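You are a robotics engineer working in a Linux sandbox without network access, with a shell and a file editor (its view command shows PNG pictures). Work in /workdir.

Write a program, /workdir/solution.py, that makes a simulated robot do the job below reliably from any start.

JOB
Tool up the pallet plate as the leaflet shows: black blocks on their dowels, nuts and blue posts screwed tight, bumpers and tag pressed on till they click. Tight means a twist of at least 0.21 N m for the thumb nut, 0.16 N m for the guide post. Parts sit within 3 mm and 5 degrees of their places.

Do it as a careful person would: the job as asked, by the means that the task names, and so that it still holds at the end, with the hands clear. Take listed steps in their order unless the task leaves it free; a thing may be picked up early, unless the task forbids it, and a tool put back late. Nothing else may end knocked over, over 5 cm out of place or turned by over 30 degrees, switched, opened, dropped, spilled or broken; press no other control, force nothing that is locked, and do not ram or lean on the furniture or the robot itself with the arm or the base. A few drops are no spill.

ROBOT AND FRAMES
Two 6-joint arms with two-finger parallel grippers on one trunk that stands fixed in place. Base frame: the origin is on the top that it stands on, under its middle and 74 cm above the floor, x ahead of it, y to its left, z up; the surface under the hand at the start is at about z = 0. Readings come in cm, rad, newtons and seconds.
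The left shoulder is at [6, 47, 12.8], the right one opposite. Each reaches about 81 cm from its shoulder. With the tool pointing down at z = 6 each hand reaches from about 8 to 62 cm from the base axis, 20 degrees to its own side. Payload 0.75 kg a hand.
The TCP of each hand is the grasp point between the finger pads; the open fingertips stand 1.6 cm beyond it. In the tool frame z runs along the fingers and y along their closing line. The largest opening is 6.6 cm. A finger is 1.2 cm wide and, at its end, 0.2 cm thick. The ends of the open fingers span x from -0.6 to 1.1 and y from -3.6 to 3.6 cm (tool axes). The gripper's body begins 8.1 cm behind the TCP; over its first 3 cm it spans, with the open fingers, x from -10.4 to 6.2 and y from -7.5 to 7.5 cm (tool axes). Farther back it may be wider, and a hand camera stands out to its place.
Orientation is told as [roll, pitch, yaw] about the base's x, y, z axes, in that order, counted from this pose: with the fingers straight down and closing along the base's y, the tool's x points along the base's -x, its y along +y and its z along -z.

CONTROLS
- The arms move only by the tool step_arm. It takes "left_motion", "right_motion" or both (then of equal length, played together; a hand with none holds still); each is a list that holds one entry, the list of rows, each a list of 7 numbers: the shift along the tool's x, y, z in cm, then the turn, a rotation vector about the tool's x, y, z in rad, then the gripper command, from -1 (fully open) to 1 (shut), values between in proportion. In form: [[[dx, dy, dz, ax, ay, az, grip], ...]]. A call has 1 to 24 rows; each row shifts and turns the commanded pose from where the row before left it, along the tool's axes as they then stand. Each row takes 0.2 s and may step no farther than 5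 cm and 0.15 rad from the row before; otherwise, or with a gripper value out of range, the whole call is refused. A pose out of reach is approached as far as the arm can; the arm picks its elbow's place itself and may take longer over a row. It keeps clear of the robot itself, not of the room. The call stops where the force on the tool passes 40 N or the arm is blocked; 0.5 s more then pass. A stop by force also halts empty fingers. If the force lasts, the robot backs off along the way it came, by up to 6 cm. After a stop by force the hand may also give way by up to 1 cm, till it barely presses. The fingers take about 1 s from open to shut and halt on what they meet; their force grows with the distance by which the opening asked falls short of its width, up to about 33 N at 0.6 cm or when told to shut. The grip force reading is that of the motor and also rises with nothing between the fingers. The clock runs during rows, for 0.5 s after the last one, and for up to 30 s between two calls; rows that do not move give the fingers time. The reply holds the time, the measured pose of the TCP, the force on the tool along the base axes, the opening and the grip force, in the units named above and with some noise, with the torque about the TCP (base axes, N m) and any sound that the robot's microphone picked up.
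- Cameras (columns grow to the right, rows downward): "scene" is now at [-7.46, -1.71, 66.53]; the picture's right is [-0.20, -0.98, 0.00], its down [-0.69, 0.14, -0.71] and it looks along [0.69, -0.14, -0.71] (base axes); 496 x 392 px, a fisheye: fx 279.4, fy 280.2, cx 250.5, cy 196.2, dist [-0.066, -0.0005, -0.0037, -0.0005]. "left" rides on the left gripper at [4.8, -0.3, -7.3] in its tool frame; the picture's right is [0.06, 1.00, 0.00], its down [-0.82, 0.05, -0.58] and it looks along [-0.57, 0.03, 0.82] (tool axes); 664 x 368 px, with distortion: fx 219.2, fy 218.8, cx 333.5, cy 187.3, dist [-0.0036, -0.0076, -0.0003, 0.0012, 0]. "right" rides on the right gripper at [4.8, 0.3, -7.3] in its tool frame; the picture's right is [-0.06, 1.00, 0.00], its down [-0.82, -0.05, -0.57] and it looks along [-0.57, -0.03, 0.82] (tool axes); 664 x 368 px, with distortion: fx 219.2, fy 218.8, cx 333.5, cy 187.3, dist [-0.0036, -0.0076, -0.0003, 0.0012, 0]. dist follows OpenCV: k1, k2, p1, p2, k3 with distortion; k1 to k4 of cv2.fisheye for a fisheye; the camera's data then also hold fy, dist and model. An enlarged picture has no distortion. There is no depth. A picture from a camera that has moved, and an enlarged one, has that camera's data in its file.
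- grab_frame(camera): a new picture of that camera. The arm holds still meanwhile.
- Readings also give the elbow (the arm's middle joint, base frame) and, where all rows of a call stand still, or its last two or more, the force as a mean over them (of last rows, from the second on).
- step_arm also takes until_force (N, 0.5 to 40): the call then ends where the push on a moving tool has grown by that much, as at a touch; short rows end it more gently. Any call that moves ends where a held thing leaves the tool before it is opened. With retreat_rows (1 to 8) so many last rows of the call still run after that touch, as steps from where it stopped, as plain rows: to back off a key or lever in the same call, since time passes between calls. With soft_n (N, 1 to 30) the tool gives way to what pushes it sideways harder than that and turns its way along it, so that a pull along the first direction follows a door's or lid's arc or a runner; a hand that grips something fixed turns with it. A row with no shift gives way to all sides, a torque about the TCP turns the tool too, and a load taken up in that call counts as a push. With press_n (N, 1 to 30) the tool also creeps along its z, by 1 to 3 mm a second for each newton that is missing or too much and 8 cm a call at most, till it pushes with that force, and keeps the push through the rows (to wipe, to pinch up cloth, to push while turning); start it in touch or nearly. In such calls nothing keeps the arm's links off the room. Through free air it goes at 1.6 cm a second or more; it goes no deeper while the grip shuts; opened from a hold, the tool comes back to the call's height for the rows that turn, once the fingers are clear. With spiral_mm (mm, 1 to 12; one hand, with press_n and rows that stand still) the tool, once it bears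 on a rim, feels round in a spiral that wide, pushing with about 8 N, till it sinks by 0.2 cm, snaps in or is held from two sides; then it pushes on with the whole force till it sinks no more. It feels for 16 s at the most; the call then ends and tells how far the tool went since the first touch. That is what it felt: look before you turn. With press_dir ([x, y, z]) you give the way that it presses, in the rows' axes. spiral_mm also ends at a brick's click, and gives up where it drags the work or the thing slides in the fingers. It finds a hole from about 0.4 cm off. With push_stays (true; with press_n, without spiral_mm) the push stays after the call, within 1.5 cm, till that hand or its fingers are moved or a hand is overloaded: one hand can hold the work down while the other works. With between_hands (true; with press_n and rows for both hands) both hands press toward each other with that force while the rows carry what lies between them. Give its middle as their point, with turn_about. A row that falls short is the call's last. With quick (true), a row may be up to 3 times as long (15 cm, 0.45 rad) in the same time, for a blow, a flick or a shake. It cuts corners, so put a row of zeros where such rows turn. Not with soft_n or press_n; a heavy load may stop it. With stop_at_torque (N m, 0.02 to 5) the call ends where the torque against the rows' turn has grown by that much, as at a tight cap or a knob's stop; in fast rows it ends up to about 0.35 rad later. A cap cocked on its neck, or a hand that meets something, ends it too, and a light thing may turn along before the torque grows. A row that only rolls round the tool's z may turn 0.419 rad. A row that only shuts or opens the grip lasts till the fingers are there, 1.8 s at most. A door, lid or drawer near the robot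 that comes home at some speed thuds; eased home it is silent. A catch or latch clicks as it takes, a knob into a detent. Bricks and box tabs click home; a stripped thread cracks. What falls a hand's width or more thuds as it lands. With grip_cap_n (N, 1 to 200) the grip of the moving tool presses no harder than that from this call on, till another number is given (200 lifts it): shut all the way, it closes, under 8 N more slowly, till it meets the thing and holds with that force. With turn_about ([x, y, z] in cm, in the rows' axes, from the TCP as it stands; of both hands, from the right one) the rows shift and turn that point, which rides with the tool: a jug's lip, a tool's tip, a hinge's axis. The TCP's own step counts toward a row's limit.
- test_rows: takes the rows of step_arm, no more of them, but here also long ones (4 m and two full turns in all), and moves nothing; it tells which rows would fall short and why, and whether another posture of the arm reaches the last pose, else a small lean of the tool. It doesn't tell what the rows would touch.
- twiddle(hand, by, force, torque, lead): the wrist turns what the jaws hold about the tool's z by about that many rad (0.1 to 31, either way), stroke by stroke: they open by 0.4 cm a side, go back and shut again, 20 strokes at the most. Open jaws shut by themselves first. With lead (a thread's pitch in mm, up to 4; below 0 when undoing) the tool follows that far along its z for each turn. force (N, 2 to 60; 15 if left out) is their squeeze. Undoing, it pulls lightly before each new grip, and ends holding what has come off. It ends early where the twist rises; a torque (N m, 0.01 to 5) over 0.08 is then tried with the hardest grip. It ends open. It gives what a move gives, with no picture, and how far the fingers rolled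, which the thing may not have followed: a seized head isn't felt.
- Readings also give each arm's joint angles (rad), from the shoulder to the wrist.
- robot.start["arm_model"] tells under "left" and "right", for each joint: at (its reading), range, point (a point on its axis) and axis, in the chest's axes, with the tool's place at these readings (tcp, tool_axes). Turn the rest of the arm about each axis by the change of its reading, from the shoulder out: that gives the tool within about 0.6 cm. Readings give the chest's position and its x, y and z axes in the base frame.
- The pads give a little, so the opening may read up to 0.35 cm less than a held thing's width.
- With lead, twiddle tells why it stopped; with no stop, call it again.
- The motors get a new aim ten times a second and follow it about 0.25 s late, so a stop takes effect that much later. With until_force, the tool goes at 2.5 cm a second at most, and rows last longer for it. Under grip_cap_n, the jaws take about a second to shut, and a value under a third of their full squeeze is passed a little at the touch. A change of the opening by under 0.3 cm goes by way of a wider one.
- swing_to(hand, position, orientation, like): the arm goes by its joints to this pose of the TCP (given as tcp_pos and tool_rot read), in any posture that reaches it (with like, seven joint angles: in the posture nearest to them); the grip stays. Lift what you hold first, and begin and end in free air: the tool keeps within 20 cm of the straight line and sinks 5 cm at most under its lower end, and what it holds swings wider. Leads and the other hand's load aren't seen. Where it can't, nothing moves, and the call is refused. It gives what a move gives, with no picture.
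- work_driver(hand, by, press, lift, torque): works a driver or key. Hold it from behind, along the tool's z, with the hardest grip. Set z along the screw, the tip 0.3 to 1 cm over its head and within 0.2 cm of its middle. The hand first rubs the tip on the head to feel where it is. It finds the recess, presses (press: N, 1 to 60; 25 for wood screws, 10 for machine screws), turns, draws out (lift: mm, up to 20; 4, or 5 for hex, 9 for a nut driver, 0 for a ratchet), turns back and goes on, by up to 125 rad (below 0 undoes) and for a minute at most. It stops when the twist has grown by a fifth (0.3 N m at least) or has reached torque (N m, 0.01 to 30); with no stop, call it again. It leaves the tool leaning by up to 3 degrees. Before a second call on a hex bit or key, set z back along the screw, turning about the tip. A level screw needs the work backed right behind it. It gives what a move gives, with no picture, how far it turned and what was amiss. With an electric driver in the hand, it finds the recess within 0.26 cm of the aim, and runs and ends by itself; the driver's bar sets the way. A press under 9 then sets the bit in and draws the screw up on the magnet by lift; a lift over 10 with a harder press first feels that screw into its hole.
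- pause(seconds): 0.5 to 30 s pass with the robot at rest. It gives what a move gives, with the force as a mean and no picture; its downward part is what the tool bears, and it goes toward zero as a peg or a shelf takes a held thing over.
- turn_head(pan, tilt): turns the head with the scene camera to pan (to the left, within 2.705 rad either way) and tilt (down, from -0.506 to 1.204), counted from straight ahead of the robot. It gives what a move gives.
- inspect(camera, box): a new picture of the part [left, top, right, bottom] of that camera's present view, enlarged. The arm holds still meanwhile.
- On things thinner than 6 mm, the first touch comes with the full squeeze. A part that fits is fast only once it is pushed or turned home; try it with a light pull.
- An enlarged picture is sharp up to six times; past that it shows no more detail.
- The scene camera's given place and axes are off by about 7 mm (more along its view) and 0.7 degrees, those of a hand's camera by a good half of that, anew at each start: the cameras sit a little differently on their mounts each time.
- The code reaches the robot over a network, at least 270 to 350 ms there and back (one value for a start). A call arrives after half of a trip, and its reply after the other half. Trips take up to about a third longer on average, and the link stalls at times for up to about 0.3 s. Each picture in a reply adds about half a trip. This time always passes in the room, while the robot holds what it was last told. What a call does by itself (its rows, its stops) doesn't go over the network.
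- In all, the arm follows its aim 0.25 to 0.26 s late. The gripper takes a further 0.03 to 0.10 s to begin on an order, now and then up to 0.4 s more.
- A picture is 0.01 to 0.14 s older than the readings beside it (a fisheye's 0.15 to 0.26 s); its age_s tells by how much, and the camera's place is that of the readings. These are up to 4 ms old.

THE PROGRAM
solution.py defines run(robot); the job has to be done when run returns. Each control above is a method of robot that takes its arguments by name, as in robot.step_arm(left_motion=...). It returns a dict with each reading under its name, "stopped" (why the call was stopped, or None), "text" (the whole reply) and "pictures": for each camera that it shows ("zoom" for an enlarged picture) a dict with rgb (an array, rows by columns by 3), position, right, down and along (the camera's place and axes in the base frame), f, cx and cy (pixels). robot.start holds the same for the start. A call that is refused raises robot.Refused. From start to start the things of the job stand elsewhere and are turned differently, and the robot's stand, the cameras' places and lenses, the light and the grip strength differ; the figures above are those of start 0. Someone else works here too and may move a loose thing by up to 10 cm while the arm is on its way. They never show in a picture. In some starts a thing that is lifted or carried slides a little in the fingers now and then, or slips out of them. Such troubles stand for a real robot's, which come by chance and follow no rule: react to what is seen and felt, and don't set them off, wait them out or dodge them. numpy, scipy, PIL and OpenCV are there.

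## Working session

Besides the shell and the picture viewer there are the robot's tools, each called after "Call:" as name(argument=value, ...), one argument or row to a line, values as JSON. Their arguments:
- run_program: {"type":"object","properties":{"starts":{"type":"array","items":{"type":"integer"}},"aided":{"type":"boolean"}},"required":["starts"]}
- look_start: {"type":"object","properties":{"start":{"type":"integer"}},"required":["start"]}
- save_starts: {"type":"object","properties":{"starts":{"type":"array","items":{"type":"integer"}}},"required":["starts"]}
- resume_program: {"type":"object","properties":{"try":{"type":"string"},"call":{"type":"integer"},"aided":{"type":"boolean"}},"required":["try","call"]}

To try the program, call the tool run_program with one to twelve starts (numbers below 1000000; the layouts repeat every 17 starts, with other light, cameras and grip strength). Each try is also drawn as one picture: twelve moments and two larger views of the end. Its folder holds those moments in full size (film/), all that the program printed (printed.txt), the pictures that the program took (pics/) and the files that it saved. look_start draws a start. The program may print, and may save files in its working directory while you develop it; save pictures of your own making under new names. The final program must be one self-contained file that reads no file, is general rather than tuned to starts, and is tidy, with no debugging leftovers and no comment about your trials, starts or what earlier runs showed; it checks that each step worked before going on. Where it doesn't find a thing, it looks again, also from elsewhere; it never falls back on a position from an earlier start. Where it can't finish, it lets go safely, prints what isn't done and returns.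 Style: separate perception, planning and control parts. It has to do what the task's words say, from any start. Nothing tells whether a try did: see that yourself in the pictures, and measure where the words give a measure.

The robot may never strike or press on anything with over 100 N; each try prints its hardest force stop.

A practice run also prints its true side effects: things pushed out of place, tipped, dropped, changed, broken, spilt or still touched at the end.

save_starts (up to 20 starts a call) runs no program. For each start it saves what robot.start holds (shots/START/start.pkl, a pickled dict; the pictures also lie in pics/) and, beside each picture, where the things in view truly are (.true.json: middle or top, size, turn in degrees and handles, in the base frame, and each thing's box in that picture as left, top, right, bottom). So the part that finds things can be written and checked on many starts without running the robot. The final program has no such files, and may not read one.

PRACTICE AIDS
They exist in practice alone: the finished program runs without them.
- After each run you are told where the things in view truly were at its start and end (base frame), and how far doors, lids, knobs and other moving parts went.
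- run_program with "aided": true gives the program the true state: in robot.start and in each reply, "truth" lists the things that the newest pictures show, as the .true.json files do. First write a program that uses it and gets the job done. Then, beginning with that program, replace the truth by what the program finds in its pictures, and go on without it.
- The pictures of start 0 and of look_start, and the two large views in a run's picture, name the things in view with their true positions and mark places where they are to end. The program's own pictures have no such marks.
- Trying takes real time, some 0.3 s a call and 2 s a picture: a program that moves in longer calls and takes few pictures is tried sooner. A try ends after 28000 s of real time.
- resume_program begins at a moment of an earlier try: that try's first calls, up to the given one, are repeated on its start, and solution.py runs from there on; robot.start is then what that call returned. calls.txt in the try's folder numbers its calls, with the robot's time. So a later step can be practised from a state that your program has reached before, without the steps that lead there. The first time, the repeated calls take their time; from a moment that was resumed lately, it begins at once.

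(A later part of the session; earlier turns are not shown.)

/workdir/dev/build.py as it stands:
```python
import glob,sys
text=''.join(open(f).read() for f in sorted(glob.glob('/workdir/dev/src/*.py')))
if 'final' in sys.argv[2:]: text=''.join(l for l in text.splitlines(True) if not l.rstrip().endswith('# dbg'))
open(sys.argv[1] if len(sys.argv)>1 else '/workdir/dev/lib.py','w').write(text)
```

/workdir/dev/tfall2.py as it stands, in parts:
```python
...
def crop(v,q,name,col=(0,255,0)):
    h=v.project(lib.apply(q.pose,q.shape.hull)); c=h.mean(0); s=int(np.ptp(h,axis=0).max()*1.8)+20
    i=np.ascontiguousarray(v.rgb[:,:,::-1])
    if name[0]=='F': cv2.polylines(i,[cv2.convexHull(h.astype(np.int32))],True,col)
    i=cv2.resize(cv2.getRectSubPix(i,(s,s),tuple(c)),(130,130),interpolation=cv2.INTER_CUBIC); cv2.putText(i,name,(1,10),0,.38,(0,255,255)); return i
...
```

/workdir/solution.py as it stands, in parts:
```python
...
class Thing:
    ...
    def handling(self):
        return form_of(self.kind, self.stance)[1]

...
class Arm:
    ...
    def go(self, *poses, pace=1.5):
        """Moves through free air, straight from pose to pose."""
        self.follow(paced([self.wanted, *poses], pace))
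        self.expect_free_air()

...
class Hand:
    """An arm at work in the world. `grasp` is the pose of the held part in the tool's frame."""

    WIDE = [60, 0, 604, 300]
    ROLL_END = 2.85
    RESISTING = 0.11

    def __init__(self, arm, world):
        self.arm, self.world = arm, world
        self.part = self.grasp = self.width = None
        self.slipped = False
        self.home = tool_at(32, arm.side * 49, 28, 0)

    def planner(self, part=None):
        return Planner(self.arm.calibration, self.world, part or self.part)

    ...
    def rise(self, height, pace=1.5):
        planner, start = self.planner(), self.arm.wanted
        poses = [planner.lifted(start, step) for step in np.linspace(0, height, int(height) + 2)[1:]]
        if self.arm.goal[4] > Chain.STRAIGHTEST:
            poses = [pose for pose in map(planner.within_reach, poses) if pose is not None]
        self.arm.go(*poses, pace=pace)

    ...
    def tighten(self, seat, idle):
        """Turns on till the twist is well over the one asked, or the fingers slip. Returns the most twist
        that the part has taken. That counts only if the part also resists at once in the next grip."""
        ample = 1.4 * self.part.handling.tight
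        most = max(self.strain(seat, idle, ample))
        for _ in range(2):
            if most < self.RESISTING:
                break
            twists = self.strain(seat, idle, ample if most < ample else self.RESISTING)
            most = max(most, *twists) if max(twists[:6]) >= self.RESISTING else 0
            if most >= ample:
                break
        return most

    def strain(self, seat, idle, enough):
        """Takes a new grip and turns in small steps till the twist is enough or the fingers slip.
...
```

```bash
cd /workdir && python3 - <<'EOF'
import glob
def sub(a, b):
    hits = [f for f in glob.glob('dev/src/*.py') if a in open(f).read()]
    assert len(hits) == 1, (a, hits)
    t = open(hits[0]).read(); assert t.count(a) == 1, a
    open(hits[0], 'w').write(t.replace(a, b))
import shutil; shutil.copytree('dev/src', 'dev/src_039', dirs_exist_ok=True)
sub("map(planner.within_reach, poses) if pose is not None]\n        self.arm.go(", "map(planner.within_reach, poses) if pose is not None] or poses\n        self.arm.go(")
sub("    RESISTING = 0.11\n", "    RESISTING, AMPLE_TWIST = 0.11, 0.35\n")
sub("        ample = 1.4 * self.part.handling.tight\n", "")
sub("max(self.strain(seat, idle, ample))", "max(self.strain(seat, idle, self.AMPLE_TWIST))")
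sub("ample if most < ample else self.RESISTING", "self.AMPLE_TWIST if most < self.AMPLE_TWIST else self.RESISTING")
sub("if most >= ample:", "if most >= self.AMPLE_TWIST:")
EOF
python3 dev/build.py dev/final_042.py final && diff dev/final_039.py dev/final_042.py; python3 dev/unused.py dev/final_042.py; grep -n "\bample\b" dev/final_042.py; cp dev/final_042.py solution.py && python3 -m py_compile solution.py
```

```text
2092c2092
<     RESISTING = 0.11
---
>     RESISTING, AMPLE_TWIST = 0.11, 0.35
2135c2135
<             poses = [pose for pose in map(planner.within_reach, poses) if pose is not None]
---
>             poses = [pose for pose in map(planner.within_reach, poses) if pose is not None] or poses
2460,2461c2460
<         ample = 1.4 * self.part.handling.tight
<         most = max(self.strain(seat, idle, ample))
---
>         most = max(self.strain(seat, idle, self.AMPLE_TWIST))
2465c2464
<             twists = self.strain(seat, idle, ample if most < ample else self.RESISTING)
---
>             twists = self.strain(seat, idle, self.AMPLE_TWIST if most < self.AMPLE_TWIST else self.RESISTING)
2467c2466
<             if most >= ample:
---
>             if most >= self.AMPLE_TWIST:
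unused local outline focal
unused local outline eye
unused local outline pixels
2778 lines; longest 120 ; over 120: 0
2335 print(f"The {part.kind} is tightened to {self.screw(seen):.2f} N m.")
2348 print(f"The {part.kind} {'has clicked home' if clicked_home else 'is in its place'}.")
2730 print(f"A setback: {trouble}.")
2773 print(f"Not done: {', '.join(kind for kind, _ in undone)}.")
2775 print(f"Mounted, but not seen in place at the end: {', '.join(part.kind for part in job.unseen)}.")
2777 print("The plate is tooled up, and all parts are seen in their places.")
1740:        ample = 5 + 0.6 * shape.height
1742:            points = self.everything[np.linalg.norm(self.everything[:, :2] - spot[:2], axis=1) < shape.radius + ample]
1747:                clearance = shape.distance(above * (1, 1, 0) + shape.middle).min(initial=ample)
```

Call:
run_program(
  starts=[145,146,147,148,149,150,151,152,153,154,159,161],
)

```text
start 145: the program ran to its end; ended at 1313 s after 783 calls; force stops 0; side effects: none; picture: runs/042_start145/film.png
truly, at the start (base frame, cm): long nest bar middle [40.3, 47.6, 1.1], turned -96.0 degrees; locating pin middle [43.3, 32.4, 2.2], turned 124.0 degrees; low stop block middle [47.2, -30.6, 1.8], turned -73.0 degrees; short nest bar middle [8.1, 30.1, 1.1], turned -73.0 degrees; locating pin middle [46.0, -3.4, 2.2], turned 77.0 degrees; low stop block middle [8.7, -33.9, 1.8], turned 16.0 degrees; tall rest block middle [12.5, -19.6, 4.8], turned -18.0 degrees; thumb nut middle [49.1, 38.6, 0.8], turned 42.0 degrees; thumb nut middle [24.2, 21.3, 0.8], turned 12.0 degrees; guide post middle [37.5, -30.4, 7.7], turned -90.0 degrees; guide post middle [37.5, -37.6, 7.7], turned -90.0 degrees; corner bumper middle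 [22.8, -34.3, 1.0], turned 142.0 degrees; corner bumper middle [27.9, -57.9, 1.0], turned -176.0 degrees; corner bumper middle [16.2, -38.1, 1.0], turned -42.0 degrees; corner bumper middle [17.9, -30.7, 1.0], turned 50.0 degrees; data tag middle [16.1, 37.9, 0.6], turned -122.0 degrees
truly, at the end (base frame, cm): long nest bar middle [29.5, 7.2, 2.3], turned -90.0 degrees; locating pin middle [24.0, 7.2, 4.0], turned 18.0 degrees; low stop block middle [37.1, -15.5, 3.0], turned 90.0 degrees; short nest bar middle [29.5, -0.2, 2.3], turned -90.0 degrees; locating pin middle [33.9, -0.1, 4.0], turned 78.0 degrees; low stop block middle [21.9, -15.5, 3.0], turned -90.0 degrees; tall rest block middle [29.5, -17.5, 6.0], turned 0.0 degrees; thumb nut middle [29.5, -0.2, 4.1], turned 47.0 degrees; thumb nut middle [29.5, 7.2, 4.1], turned -36.0 degrees; guide post middle [26.2, -8.5, 8.1], turned -90.0 degrees; guide post middle [32.8, -8.5, 8.1], turned -120.0 degrees; corner bumper middle [21.1, 12.4, 2.2], turned 156.0 degrees; corner bumper middle [37.9, 12.4, 2.2], turned -43.0 degrees; corner bumper middle [21.1, -22.4, 2.2], turned -177.0 degrees; corner bumper middle [37.9, -22.4, 2.2], turned 28.0 degrees; data tag middle [21.6, -4.7, 1.8], turned 88.0 degrees
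The tag has clicked home.
The bumper has clicked home.
The bumper has clicked home.
The bumper has clicked home.
The bumper has clicked home.
The long bar is in its place.
The short bar is in its place.
The nut is tightened to 0.42 N m.
The nut is in its place.
The nut is tightened to 0.41 N m.
The nut is in its place.
The pin is in its place.
The pin is in its place.
The low block is in its place.
A setback: it is harder to get at than it seemed.
The low block is in its place.
The tall block is in its place.
The post is tightened to 0.36 N m.
The post is in its place.
The post is tightened to 0.39 N m.
The post is in its place.
The plate is tooled up, and all parts are seen in their places.

start 146: the program ran to its end; ended at 1361 s after 820 calls; force stops 0; side effects: none; picture: runs/042_start146/film.png
truly, at the start (base frame, cm): long nest bar middle [27.7, 27.2, 1.1], turned -34.0 degrees; low stop block middle [6.2, -21.0, 1.8], turned 58.0 degrees; short nest bar middle [25.1, 42.1, 1.1], turned 89.0 degrees; locating pin middle [42.6, -3.8, 2.2], turned -24.0 degrees; low stop block middle [29.5, -36.0, 1.8], turned 48.0 degrees; tall rest block middle [43.1, -27.0, 4.8], turned -98.0 degrees; thumb nut middle [8.3, 2.0, 0.8], turned 156.0 degrees; thumb nut middle [44.1, 10.3, 0.8], turned 78.0 degrees; guide post middle [37.5, -30.4, 7.7], turned -90.0 degrees; guide post middle [37.5, -37.6, 7.7], turned -90.0 degrees; corner bumper middle [28.8, -27.6, 1.0], turned 9.0 degrees; corner bumper middle [22.3, -28.1, 1.0], turned -96.0 degrees; corner bumper middle [23.1, -54.3, 1.0], turned 63.0 degrees; corner bumper middle [22.8, -49.0, 1.0], turned 42.0 degrees; data tag middle [12.2, 27.2, 0.6], turned -24.0 degrees; leaflet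 middle [58.0, -6.0, 13.3], turned -91.0 degrees
truly, at the end (base frame, cm): long nest bar middle [29.5, 7.2, 2.3], turned -90.0 degrees; locating pin middle [33.9, -0.2, 4.0], turned 169.0 degrees; low stop block middle [37.1, -15.5, 3.0], turned 90.0 degrees; short nest bar middle [29.5, -0.2, 2.3], turned -90.0 degrees; locating pin middle [24.0, 7.2, 4.0], turned -71.0 degrees; low stop block middle [21.9, -15.5, 3.0], turned 90.0 degrees; tall rest block middle [29.5, -17.5, 6.0], turned 0.0 degrees; thumb nut middle [29.5, -0.2, 4.1], turned 161.0 degrees; thumb nut middle [29.5, 7.2, 4.1], turned 133.0 degrees; guide post middle [26.2, -8.5, 8.1], turned -105.0 degrees; guide post middle [32.8, -8.5, 8.1], turned -120.0 degrees; corner bumper middle [21.1, -22.4, 2.2], turned 56.0 degrees; corner bumper middle [37.9, 12.4, 2.2], turned -66.0 degrees; corner bumper middle [21.1, 12.4, 2.2], turned 122.0 degrees; corner bumper middle [37.9, -22.4, 2.2], turned 102.0 degrees; data tag middle [21.6, -4.7, 1.8], turned -129.0 degrees
The tag has clicked home.
The bumper has clicked home.
The bumper has clicked home.
The bumper has clicked home.
The bumper has clicked home.
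The long bar is in its place.
The short bar is in its place.
The nut is tightened to 0.38 N m.
The nut is in its place.
The nut is tightened to 0.39 N m.
The nut is in its place.
The pin is in its place.
The pin is in its place.
The low block is in its place.
The low block is in its place.
The tall block is in its place.
The post is tightened to 0.40 N m.
The post is in its place.
The post is tightened to 0.35 N m.
The post is in its place.
The plate is tooled up, and all parts are seen in their places.

start 147: the program ran to its end; ended at 1214 s after 731 calls; force stops 0; side effects: none; picture: runs/042_start147/film.png
truly, at the start (base frame, cm): long nest bar middle [6.2, 30.3, 1.1], turned 49.0 degrees; locating pin middle [21.5, 51.0, 2.2], turned -143.0 degrees; low stop block middle [14.4, -1.4, 1.8], turned -158.0 degrees; short nest bar middle [32.1, 53.5, 1.1], turned 55.0 degrees; locating pin middle [42.7, 5.2, 2.2], turned -123.0 degrees; low stop block middle [27.9, -47.8, 1.8], turned -140.0 degrees; tall rest block middle [55.8, -29.6, 4.8], turned 47.0 degrees; thumb nut middle [47.5, 34.6, 0.8], turned 143.0 degrees; thumb nut middle [21.0, 45.2, 0.8], turned -20.0 degrees; guide post middle [37.5, -20.4, 7.7], turned -90.0 degrees; guide post middle [37.5, -27.6, 7.7], turned -90.0 degrees; corner bumper middle [19.2, -19.6, 1.0], turned -142.0 degrees; corner bumper middle [43.4, -29.8, 1.0], turned 59.0 degrees; corner bumper middle [13.9, -36.7, 1.0], turned 88.0 degrees; corner bumper middle [15.1, -11.7, 1.0], turned -37.0 degrees; data tag middle [29.0, 40.0, 0.6], turned -81.0 degrees
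truly, at the end (base frame, cm): long nest bar middle [29.5, 17.2, 2.3], turned -90.0 degrees; locating pin middle [24.0, 17.3, 4.0], turned 112.0 degrees; low stop block middle [21.9, -5.5, 3.0], turned -90.0 degrees; short nest bar middle [29.5, 9.9, 2.3], turned -90.0 degrees; locating pin middle [33.9, 9.9, 4.0], turned -123.0 degrees; low stop block middle [37.1, -5.5, 3.0], turned -90.0 degrees; tall rest block middle [29.5, -7.5, 6.0], turned 180.0 degrees; thumb nut middle [29.5, 17.2, 4.1], turned 43.0 degrees; thumb nut middle [29.5, 9.8, 4.1], turned -74.0 degrees; guide post middle [26.2, 1.5, 8.1], turned -114.0 degrees; guide post middle [32.8, 1.5, 8.1], turned -120.0 degrees; corner bumper middle [21.1, 22.4, 2.2], turned 125.0 degrees; corner bumper middle [37.9, -12.4, 2.2], turned 163.0 degrees; corner bumper middle [21.1, -12.4, 2.2], turned -37.0 degrees; corner bumper middle [37.9, 22.4, 2.2], turned -48.0 degrees; data tag middle [21.6, 5.3, 1.8], turned 115.0 degrees
The tag has clicked home.
The bumper has clicked home.
The bumper has clicked home.
The bumper has clicked home.
The bumper has clicked home.
The long bar is in its place.
The short bar is in its place.
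The nut is tightened to 0.37 N m.
The nut is in its place.
The nut is tightened to 0.37 N m.
The nut is in its place.
The pin is in its place.
The pin is in its place.
The low block is in its place.
The low block is in its place.
The tall block is in its place.
The post is tightened to 0.44 N m.
The post is in its place.
The post is tightened to 0.46 N m.
The post is in its place.
The plate is tooled up, and all parts are seen in their places.

start 148: the program ran to its end; ended at 1429 s after 825 calls; force stops 0; side effects: none; picture: runs/042_start148/film.png
truly, at the start (base frame, cm): long nest bar middle [54.4, 27.2, 1.1], turned -170.0 degrees; locating pin middle [43.2, 5.9, 2.2], turned 58.0 degrees; low stop block middle [22.3, -28.7, 1.8], turned -129.0 degrees; short nest bar middle [24.5, 34.5, 1.1], turned 8.0 degrees; locating pin middle [26.6, 20.2, 2.2], turned -38.0 degrees; low stop block middle [52.9, -41.6, 1.8], turned 163.0 degrees; tall rest block middle [6.7, -8.9, 4.8], turned 157.0 degrees; thumb nut middle [31.6, 19.1, 0.8], turned -162.0 degrees; thumb nut middle [36.9, 43.8, 0.8], turned -174.0 degrees; guide post middle [37.5, -30.4, 7.7], turned -90.0 degrees; guide post middle [37.5, -37.6, 7.7], turned -90.0 degrees; corner bumper middle [17.8, -43.4, 1.0], turned 87.0 degrees; corner bumper middle [20.2, -39.0, 1.0], turned 81.0 degrees; corner bumper middle [26.1, -43.1, 1.0], turned 177.0 degrees; corner bumper middle [43.4, -25.0, 1.0], turned -178.0 degrees; data tag middle [2.6, 10.8, 0.6], turned 66.0 degrees
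truly, at the end (base frame, cm): long nest bar middle [29.5, 7.2, 2.3], turned -90.0 degrees; locating pin middle [33.9, -0.2, 4.0], turned -148.0 degrees; low stop block middle [37.1, -15.5, 3.0], turned -90.0 degrees; short nest bar middle [29.5, -0.2, 2.3], turned -90.0 degrees; locating pin middle [24.0, 7.2, 4.0], turned -67.0 degrees; low stop block middle [21.9, -15.5, 3.0], turned -90.0 degrees; tall rest block middle [29.5, -17.5, 6.0], turned 180.0 degrees; thumb nut middle [29.5, -0.2, 4.1], turned 143.0 degrees; thumb nut middle [29.5, 7.2, 4.1], turned 69.0 degrees; guide post middle [26.2, -8.5, 8.1], turned -104.0 degrees; guide post middle [32.8, -8.5, 8.1], turned -119.0 degrees; corner bumper middle [21.1, -22.4, 2.2], turned 13.0 degrees; corner bumper middle [21.1, 12.4, 2.2], turned -99.0 degrees; corner bumper middle [37.9, 12.4, 2.2], turned 166.0 degrees; corner bumper middle [37.9, -22.4, 2.2], turned 153.0 degrees; data tag middle [21.6, -4.7, 1.8], turned -174.0 degrees
The tag has clicked home.
The bumper has clicked home.
A setback: it is not where it was seen.
The bumper has clicked home.
The bumper has clicked home.
The bumper has clicked home.
The long bar is in its place.
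The short bar is in its place.
The nut is tightened to 0.47 N m.
The nut is in its place.
The nut is tightened to 0.38 N m.
The nut is in its place.
The pin is in its place.
The pin is in its place.
The low block is in its place.
The low block is in its place.
The tall block is in its place.
The post is tightened to 0.35 N m.
The post is in its place.
The post is tightened to 0.52 N m.
The post is in its place.
The plate is tooled up, and all parts are seen in their places.

start 149: the program ran to its end; ended at 1400 s after 798 calls; force stops 0; side effects: none; picture: runs/042_start149/film.png
truly, at the start (base frame, cm): long nest bar middle [23.3, 30.4, 1.1], turned -81.0 degrees; locating pin middle [18.7, 16.2, 2.2], turned 118.0 degrees; low stop block middle [6.2, 9.9, 1.8], turned 172.0 degrees; short nest bar middle [53.0, 40.2, 1.1], turned 17.0 degrees; locating pin middle [21.5, 46.9, 2.2], turned 155.0 degrees; low stop block middle [20.3, -28.1, 1.8], turned 114.0 degrees; tall rest block middle [38.5, -37.0, 4.8], turned -106.0 degrees; thumb nut middle [41.1, 46.3, 0.8], turned -27.0 degrees; thumb nut middle [41.0, 27.2, 0.8], turned 2.0 degrees; guide post middle [37.5, -20.4, 7.7], turned -90.0 degrees; guide post middle [37.5, -27.6, 7.7], turned -90.0 degrees; corner bumper middle [4.3, -26.3, 1.0], turned -169.0 degrees; corner bumper middle [26.0, -26.0, 1.0], turned 108.0 degrees; corner bumper middle [13.0, -32.4, 1.0], turned 32.0 degrees; corner bumper middle [25.1, -20.3, 1.0], turned 13.0 degrees; data tag middle [22.6, 37.7, 0.6], turned 80.0 degrees
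truly, at the end (base frame, cm): long nest bar middle [29.5, 17.2, 2.3], turned -90.0 degrees; locating pin middle [33.9, 9.8, 4.0], turned -61.0 degrees; low stop block middle [21.9, -5.5, 3.0], turned -90.0 degrees; short nest bar middle [29.5, 9.8, 2.3], turned -90.0 degrees; locating pin middle [23.9, 17.2, 4.0], turned -174.0 degrees; low stop block middle [37.1, -5.5, 3.0], turned 90.0 degrees; tall rest block middle [29.5, -7.5, 6.0], turned 0.0 degrees; thumb nut middle [29.5, 17.2, 4.1], turned 180.0 degrees; thumb nut middle [29.5, 9.8, 4.1], turned 52.0 degrees; guide post middle [26.2, 1.5, 8.1], turned 15.0 degrees; guide post middle [32.8, 1.5, 8.1], turned -132.0 degrees; corner bumper middle [21.1, 22.4, 2.2], turned -32.0 degrees; corner bumper middle [21.1, -12.4, 2.2], turned 93.0 degrees; corner bumper middle [37.9, -12.4, 2.2], turned 31.0 degrees; corner bumper middle [37.9, 22.4, 2.2], turned -153.0 degrees; data tag middle [21.6, 5.3, 1.8], turned -70.0 degrees
The tag has clicked home.
The bumper has clicked home.
The bumper has clicked home.
The bumper has clicked home.
The bumper has clicked home.
A setback: it has slipped in the fingers.
The long bar is in its place.
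The short bar is in its place.
The nut is tightened to 0.40 N m.
The nut is in its place.
The nut is tightened to 0.39 N m.
The nut is in its place.
The pin is in its place.
The pin is in its place.
The low block is in its place.
The low block is in its place.
The tall block is in its place.
The post is tightened to 0.47 N m.
The post is in its place.
The post is tightened to 0.62 N m.
The post is in its place.
The plate is tooled up, and all parts are seen in their places.

start 150: the program ran to its end; ended at 1339 s after 804 calls; force stops 0; side effects: none; picture: runs/042_start150/film.png
truly, at the start (base frame, cm): long nest bar middle [16.3, 22.5, 1.1], turned -161.0 degrees; locating pin middle [29.0, 20.4, 2.2], turned 150.0 degrees; low stop block middle [33.6, -44.4, 1.8], turned 127.0 degrees; short nest bar middle [9.5, 2.7, 1.1], turned 10.0 degrees; locating pin middle [32.4, 21.8, 2.2], turned -82.0 degrees; low stop block middle [45.1, -46.4, 1.8], turned -22.0 degrees; tall rest block middle [10.2, -14.4, 4.8], turned 105.0 degrees; thumb nut middle [19.0, 40.2, 0.8], turned 52.0 degrees; thumb nut middle [32.7, 40.4, 0.8], turned -98.0 degrees; guide post middle [37.5, -30.4, 7.7], turned -90.0 degrees; guide post middle [37.5, -37.6, 7.7], turned -90.0 degrees; corner bumper middle [53.2, -31.1, 1.0], turned -151.0 degrees; corner bumper middle [4.7, -21.9, 1.0], turned 93.0 degrees; corner bumper middle [20.0, -31.1, 1.0], turned -34.0 degrees; corner bumper middle [20.2, -47.6, 1.0], turned -161.0 degrees; data tag middle [30.6, 29.1, 0.6], turned -99.0 degrees
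truly, at the end (base frame, cm): long nest bar middle [29.5, 7.2, 2.3], turned -90.0 degrees; locating pin middle [33.8, -0.1, 4.0], turned -165.0 degrees; low stop block middle [21.9, -15.5, 3.0], turned -90.0 degrees; short nest bar middle [29.5, -0.2, 2.3], turned -90.0 degrees; locating pin middle [24.0, 7.2, 4.0], turned -171.0 degrees; low stop block middle [37.1, -15.5, 3.0], turned 90.0 degrees; tall rest block middle [29.5, -17.5, 6.0], turned 0.0 degrees; thumb nut middle [29.5, -0.2, 4.1], turned 27.0 degrees; thumb nut middle [29.5, 7.2, 4.1], turned 166.0 degrees; guide post middle [26.2, -8.5, 8.1], turned -105.0 degrees; guide post middle [32.8, -8.5, 8.1], turned -120.0 degrees; corner bumper middle [37.9, 12.4, 2.2], turned 147.0 degrees; corner bumper middle [37.9, -22.4, 2.2], turned -27.0 degrees; corner bumper middle [21.1, 12.4, 2.2], turned 150.0 degrees; corner bumper middle [21.1, -22.4, 2.2], turned 3.0 degrees; data tag middle [21.6, -4.7, 1.8], turned 111.0 degrees
The tag has clicked home.
The bumper has clicked home.
The bumper has clicked home.
The bumper has clicked home.
The bumper has clicked home.
The long bar is in its place.
The short bar is in its place.
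The nut is tightened to 0.35 N m.
The nut is in its place.
The nut is tightened to 0.31 N m.
The nut is in its place.
The pin is in its place.
The pin is in its place.
The low block is in its place.
The low block is in its place.
The tall block is in its place.
The post is tightened to 0.38 N m.
The post is in its place.
The post is tightened to 0.37 N m.
The post is in its place.
The plate is tooled up, and all parts are seen in their places.

start 151: the program ran to its end; ended at 1343 s after 817 calls; force stops 0; side effects: none; picture: runs/042_start151/film.png
truly, at the start (base frame, cm): long nest bar middle [24.5, 46.7, 1.1], turned -21.0 degrees; locating pin middle [41.6, 40.9, 2.2], turned 89.0 degrees; low stop block middle [7.8, -13.7, 1.8], turned 43.0 degrees; short nest bar middle [12.4, 26.7, 1.1], turned 161.0 degrees; locating pin middle [31.6, 26.4, 2.2], turned 18.0 degrees; low stop block middle [59.4, -26.4, 1.8], turned 135.0 degrees; tall rest block middle [13.0, 0.5, 4.8], turned 102.0 degrees; thumb nut middle [23.2, 24.1, 0.8], turned 166.0 degrees; thumb nut middle [48.6, 38.2, 0.8], turned -91.0 degrees; guide post middle [37.5, -25.4, 7.7], turned -90.0 degrees; guide post middle [37.5, -32.6, 7.7], turned -90.0 degrees; corner bumper middle [24.2, -36.9, 1.0], turned -142.0 degrees; corner bumper middle [52.7, -22.6, 1.0], turned 29.0 degrees; corner bumper middle [9.4, -23.2, 1.0], turned -151.0 degrees; corner bumper middle [19.4, -45.3, 1.0], turned 72.0 degrees; data tag middle [26.5, 35.1, 0.6], turned -31.0 degrees
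truly, at the end (base frame, cm): long nest bar middle [29.5, 12.2, 2.3], turned -90.0 degrees; locating pin middle [24.0, 12.2, 4.0], turned 28.0 degrees; low stop block middle [37.1, -10.5, 3.0], turned 90.0 degrees; short nest bar middle [29.5, 4.8, 2.3], turned -90.0 degrees; locating pin middle [33.9, 4.8, 4.0], turned 48.0 degrees; low stop block middle [21.9, -10.5, 3.0], turned -90.0 degrees; tall rest block middle [29.5, -12.5, 6.0], turned 0.0 degrees; thumb nut middle [29.5, 12.2, 4.1], turned 104.0 degrees; thumb nut middle [29.5, 4.8, 4.1], turned -153.0 degrees; guide post middle [26.2, -3.5, 8.1], turned -108.0 degrees; guide post middle [32.8, -3.5, 8.1], turned -120.0 degrees; corner bumper middle [21.1, 17.4, 2.2], turned 52.0 degrees; corner bumper middle [21.1, -17.4, 2.2], turned -42.0 degrees; corner bumper middle [37.9, 17.4, 2.2], turned 67.0 degrees; corner bumper middle [37.9, -17.4, 2.2], turned 117.0 degrees; data tag middle [21.6, 0.3, 1.8], turned 179.0 degrees
The tag has clicked home.
The bumper has clicked home.
The bumper has clicked home.
The bumper has clicked home.
The bumper has clicked home.
The long bar is in its place.
The short bar is in its place.
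The nut is tightened to 0.48 N m.
The nut is in its place.
The nut is tightened to 0.36 N m.
The nut is in its place.
The pin is in its place.
The pin is in its place.
A setback: it is not where it was seen.
The low block is in its place.
The low block is in its place.
The tall block is in its place.
The post is tightened to 0.46 N m.
The post is in its place.
A setback: it has slipped in the fingers.
The post is tightened to 0.47 N m.
The post is in its place.
The plate is tooled up, and all parts are seen in their places.

start 152: the program ran to its end; ended at 1289 s after 785 calls; force stops 0; side effects: none; picture: runs/042_start152/film.png
truly, at the start (base frame, cm): long nest bar middle [43.0, 15.1, 1.1], turned 178.0 degrees; low stop block middle [20.6, -46.2, 1.8], turned -63.0 degrees; short nest bar middle [14.5, 30.4, 1.1], turned 49.0 degrees; locating pin middle [33.4, 58.8, 2.2], turned 103.0 degrees; low stop block middle [15.4, -9.6, 1.8], turned -174.0 degrees; tall rest block middle [49.3, -28.3, 4.8], turned 5.0 degrees; thumb nut middle [32.5, 29.8, 0.8], turned -123.0 degrees; thumb nut middle [28.4, 55.0, 0.8], turned 114.0 degrees; guide post middle [37.5, -20.4, 7.7], turned -90.0 degrees; guide post middle [37.5, -27.6, 7.7], turned -90.0 degrees; corner bumper middle [0.4, -10.1, 1.0], turned -78.0 degrees; corner bumper middle [48.2, -36.5, 1.0], turned -146.0 degrees; corner bumper middle [23.8, -21.2, 1.0], turned -38.0 degrees; corner bumper middle [31.7, -23.2, 1.0], turned 8.0 degrees; data tag middle [31.0, 44.6, 0.6], turned 179.0 degrees; leaflet middle [61.0, 4.6, 13.3], turned -91.0 degrees
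truly, at the end (base frame, cm): long nest bar middle [29.5, 17.2, 2.3], turned -90.0 degrees; locating pin middle [33.9, 9.8, 4.0], turned 93.0 degrees; low stop block middle [21.9, -5.5, 3.0], turned 90.0 degrees; short nest bar middle [29.5, 9.8, 2.3], turned -90.0 degrees; locating pin middle [24.0, 17.2, 4.0], turned 13.0 degrees; low stop block middle [37.1, -5.5, 3.0], turned -90.0 degrees; tall rest block middle [29.5, -7.5, 6.0], turned 0.0 degrees; thumb nut middle [29.5, 9.8, 4.1], turned -161.0 degrees; thumb nut middle [29.5, 17.2, 4.1], turned -14.0 degrees; guide post middle [26.2, 1.5, 8.1], turned 15.0 degrees; guide post middle [32.8, 1.5, 8.1], turned -120.0 degrees; corner bumper middle [37.9, -12.4, 2.2], turned 55.0 degrees; corner bumper middle [21.1, 22.4, 2.2], turned -116.0 degrees; corner bumper middle [37.9, 22.4, 2.2], turned -115.0 degrees; corner bumper middle [21.1, -12.4, 2.2], turned -8.0 degrees; data tag middle [21.6, 5.3, 1.8], turned -2.0 degrees
The tag has clicked home.
The bumper has clicked home.
The bumper has clicked home.
The bumper has clicked home.
The bumper has clicked home.
The long bar is in its place.
The short bar is in its place.
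The nut is tightened to 0.46 N m.
The nut is in its place.
The nut is tightened to 0.38 N m.
The nut is in its place.
The pin is in its place.
The pin is in its place.
The low block is in its place.
The low block is in its place.
The tall block is in its place.
The post is tightened to 0.53 N m.
The post is in its place.
The post is tightened to 0.44 N m.
The post is in its place.
The plate is tooled up, and all parts are seen in their places.

start 153: the program ran to its end; ended at 1299 s after 787 calls; force stops 0; side effects: none; picture: runs/042_start153/film.png
truly, at the start (base frame, cm): long nest bar middle [11.1, -3.2, 1.1], turned -165.0 degrees; low stop block middle [19.8, -51.9, 1.8], turned 21.0 degrees; short nest bar middle [24.2, 27.8, 1.1], turned -94.0 degrees; locating pin middle [50.7, 19.7, 2.2], turned -44.0 degrees; low stop block middle [29.0, -49.3, 1.8], turned -167.0 degrees; tall rest block middle [14.8, -19.4, 4.8], turned 83.0 degrees; thumb nut middle [13.6, 21.6, 0.8], turned 3.0 degrees; thumb nut middle [32.7, 37.8, 0.8], turned 32.0 degrees; guide post middle [37.5, -30.4, 7.7], turned -90.0 degrees; guide post middle [37.5, -37.6, 7.7], turned -90.0 degrees; corner bumper middle [26.0, -36.5, 1.0], turned 146.0 degrees; corner bumper middle [20.8, -28.0, 1.0], turned -56.0 degrees; corner bumper middle [29.4, -27.1, 1.0], turned -55.0 degrees; corner bumper middle [52.7, -32.0, 1.0], turned 134.0 degrees; data tag middle [41.1, 36.3, 0.6], turned 96.0 degrees; leaflet middle [52.8, -5.3, 13.3], turned -97.0 degrees
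truly, at the end (base frame, cm): long nest bar middle [29.5, 7.2, 2.3], turned -90.0 degrees; locating pin middle [33.9, -0.1, 4.0], turned -123.0 degrees; low stop block middle [21.9, -15.5, 3.0], turned 90.0 degrees; short nest bar middle [29.5, -0.2, 2.3], turned -90.0 degrees; locating pin middle [24.0, 7.2, 4.0], turned 152.0 degrees; low stop block middle [37.1, -15.5, 3.0], turned -90.0 degrees; tall rest block middle [29.5, -17.5, 6.0], turned 0.0 degrees; thumb nut middle [29.5, 7.2, 4.1], turned -35.0 degrees; thumb nut middle [29.5, -0.2, 4.1], turned -6.0 degrees; guide post middle [26.2, -8.5, 8.1], turned -104.0 degrees; guide post middle [32.8, -8.5, 8.1], turned -119.0 degrees; corner bumper middle [37.9, 12.4, 2.2], turned 28.0 degrees; corner bumper middle [37.9, -22.4, 2.2], turned 80.0 degrees; corner bumper middle [21.1, -22.4, 2.2], turned 156.0 degrees; corner bumper middle [21.1, 12.4, 2.2], turned 59.0 degrees; data tag middle [21.6, -4.7, 1.8], turned -24.0 degrees
The tag has clicked home.
The bumper has clicked home.
The bumper has clicked home.
The bumper has clicked home.
The bumper has clicked home.
The long bar is in its place.
The short bar is in its place.
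The nut is tightened to 0.49 N m.
The nut is in its place.
The nut is tightened to 0.48 N m.
The nut is in its place.
The pin is in its place.
The pin is in its place.
The low block is in its place.
The low block is in its place.
The tall block is in its place.
The post is tightened to 0.54 N m.
The post is in its place.
The post is tightened to 0.55 N m.
The post is in its place.
The plate is tooled up, and all parts are seen in their places.

start 154: the program ran to its end; ended at 1287 s after 778 calls; force stops 0; side effects: none; picture: runs/042_start154/film.png
truly, at the start (base frame, cm): long nest bar middle [19.2, 24.6, 1.1], turned -65.0 degrees; locating pin middle [36.1, 23.2, 2.2], turned -65.0 degrees; low stop block middle [11.9, -18.5, 1.8], turned -125.0 degrees; short nest bar middle [29.4, 37.5, 1.1], turned 148.0 degrees; low stop block middle [29.3, -33.2, 1.8], turned 109.0 degrees; tall rest block middle [20.0, -40.9, 4.8], turned -156.0 degrees; thumb nut middle [11.6, 7.5, 0.8], turned 0.0 degrees; thumb nut middle [51.6, 39.1, 0.8], turned 62.0 degrees; guide post middle [37.5, -25.4, 7.7], turned -90.0 degrees; guide post middle [37.5, -32.6, 7.7], turned -90.0 degrees; corner bumper middle [17.3, -27.5, 1.0], turned -74.0 degrees; corner bumper middle [43.9, -21.0, 1.0], turned 145.0 degrees; corner bumper middle [7.4, -25.5, 1.0], turned -155.0 degrees; corner bumper middle [46.0, -36.6, 1.0], turned 24.0 degrees; data tag middle [19.2, 38.0, 0.6], turned -39.0 degrees; leaflet middle [58.6, 1.4, 13.3], turned -93.0 degrees
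truly, at the end (base frame, cm): long nest bar middle [29.5, 12.2, 2.3], turned -90.0 degrees; locating pin middle [24.0, 12.2, 4.0], turned -49.0 degrees; low stop block middle [37.1, -10.5, 3.0], turned -90.0 degrees; short nest bar middle [29.5, 4.8, 2.3], turned -90.0 degrees; locating pin middle [33.9, 4.8, 4.0], turned 152.0 degrees; low stop block middle [21.9, -10.5, 3.0], turned 90.0 degrees; tall rest block middle [29.5, -12.5, 6.0], turned -180.0 degrees; thumb nut middle [29.5, 4.8, 4.1], turned -36.0 degrees; thumb nut middle [29.5, 12.2, 4.1], turned 23.0 degrees; guide post middle [26.2, -3.5, 8.1], turned -106.0 degrees; guide post middle [32.8, -3.5, 8.1], turned -120.0 degrees; corner bumper middle [37.9, 17.4, 2.2], turned 0.0 degrees; corner bumper middle [21.1, -17.4, 2.2], turned 57.0 degrees; corner bumper middle [21.1, 17.4, 2.2], turned 176.0 degrees; corner bumper middle [37.9, -17.4, 2.2], turned 69.0 degrees; data tag middle [21.6, 0.3, 1.8], turned 171.0 degrees
The tag has clicked home.
The bumper has clicked home.
The bumper has clicked home.
The bumper has clicked home.
The bumper has clicked home.
The long bar is in its place.
The short bar is in its place.
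The nut is tightened to 0.36 N m.
The nut is in its place.
The nut is tightened to 0.37 N m.
The nut is in its place.
The pin is in its place.
The pin is in its place.
The low block is in its place.
The low block is in its place.
The tall block is in its place.
The post is tightened to 0.46 N m.
The post is in its place.
The post is tightened to 0.57 N m.
The post is in its place.
The plate is tooled up, and all parts are seen in their places.

start 159: the program ran to its end; ended at 1784 s after 1102 calls; force stops 0; side effects: none; picture: runs/042_start159/film.png
truly, at the start (base frame, cm): long nest bar middle [22.8, 50.3, 1.1], turned 32.0 degrees; locating pin middle [20.7, 38.2, 2.2], turned 83.0 degrees; low stop block middle [27.5, -21.0, 1.8], turned -9.0 degrees; short nest bar middle [11.9, 29.7, 1.1], turned -156.0 degrees; locating pin middle [44.6, 47.0, 2.2], turned 83.0 degrees; low stop block middle [20.0, -18.5, 1.8], turned -105.0 degrees; tall rest block middle [47.4, -25.2, 4.8], turned 109.0 degrees; thumb nut middle [60.7, 30.3, 0.8], turned -142.0 degrees; thumb nut middle [39.0, 54.2, 0.8], turned -15.0 degrees; guide post middle [37.5, -20.4, 7.7], turned -90.0 degrees; guide post middle [37.5, -27.6, 7.7], turned -90.0 degrees; corner bumper middle [28.0, -29.1, 1.0], turned 176.0 degrees; corner bumper middle [41.7, -34.7, 1.0], turned 171.0 degrees; corner bumper middle [43.6, -10.2, 1.0], turned -112.0 degrees; corner bumper middle [21.5, -25.9, 1.0], turned 148.0 degrees; data tag middle [33.1, 30.8, 0.6], turned 119.0 degrees
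truly, at the end (base frame, cm): long nest bar middle [29.5, 17.3, 2.3], turned -91.0 degrees; locating pin middle [33.9, 9.8, 4.0], turned 113.0 degrees; low stop block middle [37.1, -5.5, 3.0], turned -90.0 degrees; short nest bar middle [29.5, 9.8, 2.3], turned -90.0 degrees; locating pin middle [24.0, 17.4, 4.0], turned 8.0 degrees; low stop block middle [21.9, -5.5, 3.0], turned -90.0 degrees; tall rest block middle [29.5, -7.5, 6.0], turned 0.0 degrees; thumb nut middle [29.5, 9.8, 4.1], turned 110.0 degrees; thumb nut middle [29.5, 17.2, 4.1], turned -143.0 degrees; guide post middle [26.2, 1.5, 8.1], turned 15.0 degrees; guide post middle [32.8, 1.5, 8.1], turned -120.0 degrees; corner bumper middle [21.1, 22.4, 2.2], turned -97.0 degrees; corner bumper middle [21.1, -12.4, 2.2], turned 59.0 degrees; corner bumper middle [37.9, -12.4, 2.2], turned 115.0 degrees; corner bumper middle [37.9, 22.4, 2.2], turned 62.0 degrees; data tag middle [21.6, 5.3, 1.8], turned -61.0 degrees
The tag has clicked home.
The bumper has clicked home.
The bumper has clicked home.
The bumper has clicked home.
The bumper has clicked home.
The long bar is in its place.
The short bar is in its place.
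The nut is tightened to 0.40 N m.
The nut is in its place.
The nut is tightened to 0.31 N m.
The nut is in its place.
The pin is in its place.
The pin is in its place.
The low block is in its place.
The low block is in its place.
The tall block is in its place.
The post is tightened to 0.32 N m.
The post is in its place.
The post is tightened to 0.40 N m.
The post is in its place.
The plate is tooled up, and all parts are seen in their places.

start 161: the program ran to its end; ended at 1570 s after 899 calls; force stops 0; side effects: none; picture: runs/042_start161/film.png
truly, at the start (base frame, cm): long nest bar middle [4.8, 15.0, 1.1], turned -72.0 degrees; locating pin middle [47.1, 10.8, 2.2], turned -6.0 degrees; low stop block middle [37.2, -44.5, 1.8], turned 48.0 degrees; short nest bar middle [43.6, 33.0, 1.1], turned 10.0 degrees; locating pin middle [21.6, 25.8, 2.2], turned -12.0 degrees; low stop block middle [39.9, -33.7, 1.8], turned 44.0 degrees; tall rest block middle [39.1, -23.2, 4.8], turned 95.0 degrees; thumb nut middle [3.5, -9.8, 0.8], turned 29.0 degrees; thumb nut middle [10.9, 35.6, 0.8], turned 23.0 degrees; guide post middle [32.5, -30.4, 7.7], turned -90.0 degrees; guide post middle [32.5, -37.6, 7.7], turned -90.0 degrees; corner bumper middle [20.6, -27.5, 1.0], turned 83.0 degrees; corner bumper middle [39.1, -14.7, 1.0], turned -48.0 degrees; corner bumper middle [30.6, -51.1, 1.0], turned 43.0 degrees; corner bumper middle [5.8, -30.3, 1.0], turned 115.0 degrees; data tag middle [9.9, 25.1, 0.6], turned -132.0 degrees
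truly, at the end (base frame, cm): long nest bar middle [24.5, 7.2, 2.3], turned -90.0 degrees; locating pin middle [28.9, -0.2, 4.0], turned -96.0 degrees; low stop block middle [32.1, -15.5, 3.0], turned 90.0 degrees; short nest bar middle [24.5, -0.2, 2.3], turned -90.0 degrees; locating pin middle [19.0, 7.2, 4.0], turned -26.0 degrees; low stop block middle [16.9, -15.5, 3.0], turned -90.0 degrees; tall rest block middle [24.5, -17.5, 6.0], turned 0.0 degrees; thumb nut middle [24.5, 7.2, 4.1], turned -166.0 degrees; thumb nut middle [24.5, -0.2, 4.1], turned 177.0 degrees; guide post middle [21.2, -8.5, 8.1], turned 30.0 degrees; guide post middle [27.8, -8.5, 8.1], turned -120.0 degrees; corner bumper middle [32.9, -22.4, 2.2], turned 24.0 degrees; corner bumper middle [16.1, -22.4, 2.2], turned 25.0 degrees; corner bumper middle [16.1, 12.4, 2.2], turned -76.0 degrees; corner bumper middle [32.9, 12.4, 2.2], turned 56.0 degrees; data tag middle [16.6, -4.7, 1.8], turned 123.0 degrees
The tag has clicked home.
A setback: it has moved.
The bumper has clicked home.
The bumper has clicked home.
The bumper has clicked home.
The bumper has clicked home.
The long bar is in its place.
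The short bar is in its place.
The nut is tightened to 0.60 N m.
The nut is in its place.
The nut is tightened to 0.41 N m.
The nut is in its place.
The pin is in its place.
The pin is in its place.
A setback: the fingers have not closed on it.
The low block is in its place.
The low block is in its place.
The tall block is in its place.
The post is tightened to 0.55 N m.
The post is in its place.
The post is tightened to 0.39 N m.
The post is in its place.
The plate is tooled up, and all parts are seen in their places.
```

```bash
cd /workdir && python3 - <<'EOF'
from PIL import Image, ImageDraw
starts=[145,146,147,148,149,150,151,152,153,154,159,161]
m=Image.new('RGB',(3*520,4*330))
for i,s in enumerate(starts):
    im=Image.open(f'runs/042_start{s}/film.png').convert('RGB').crop((60,600,580,930))
    ImageDraw.Draw(im).text((4,4),str(s),fill=(255,255,255))
    m.paste(im,((i%3)*520,(i//3)*330))
m.save('view/ends_042.png')
EOF
cmp solution.py dev/final_042.py && echo same; grep -n -i "open(\|truth\|dbg\|pickle\|\.save\|imwrite" solution.py; grep -n "^import\|^from" solution.py
```

```text
same
11:import itertools
12:import re
13:from contextlib import suppress
14:from dataclasses import dataclass, field, replace
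15:from functools import cache, cached_property, partial
17:import cv2
18:import numpy as np
19:from scipy.optimize import least_squares
20:from scipy.spatial.transform import Rotation
```

View /workdir/view/ends_042.png

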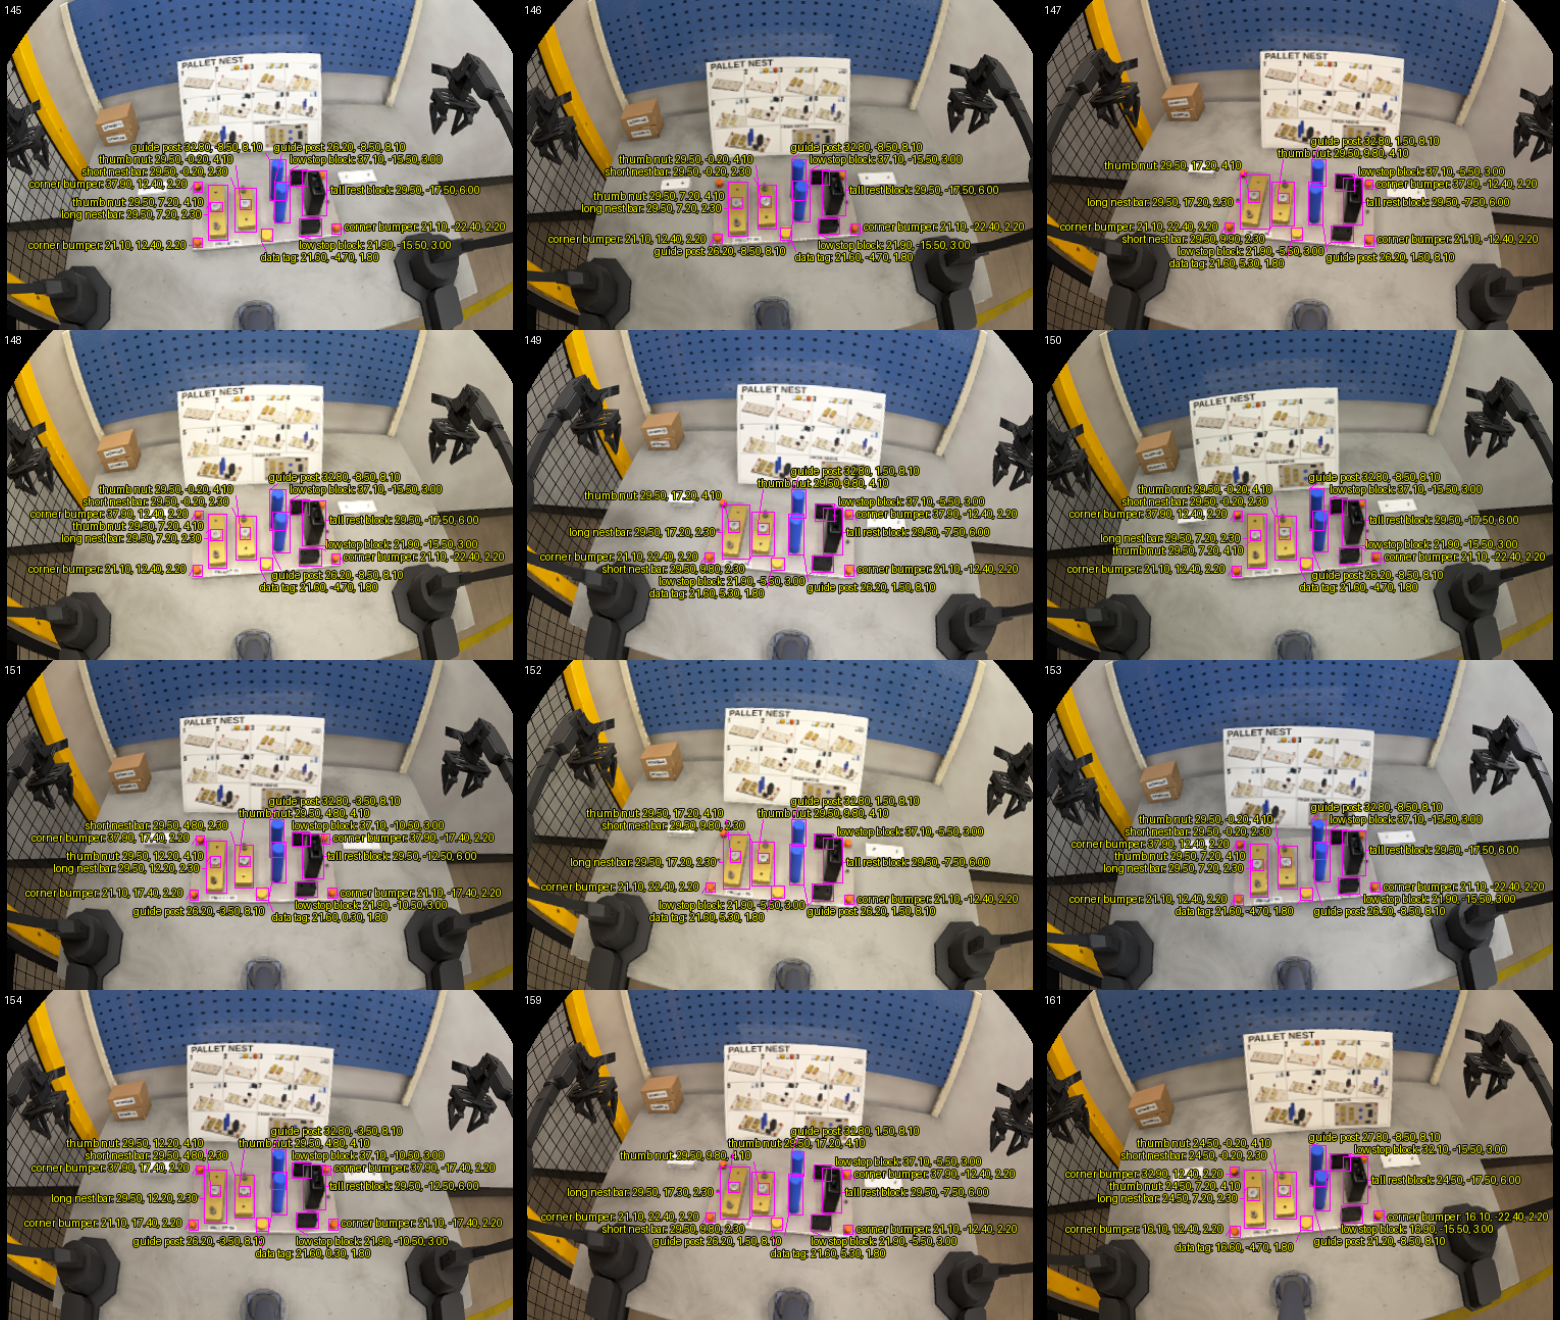

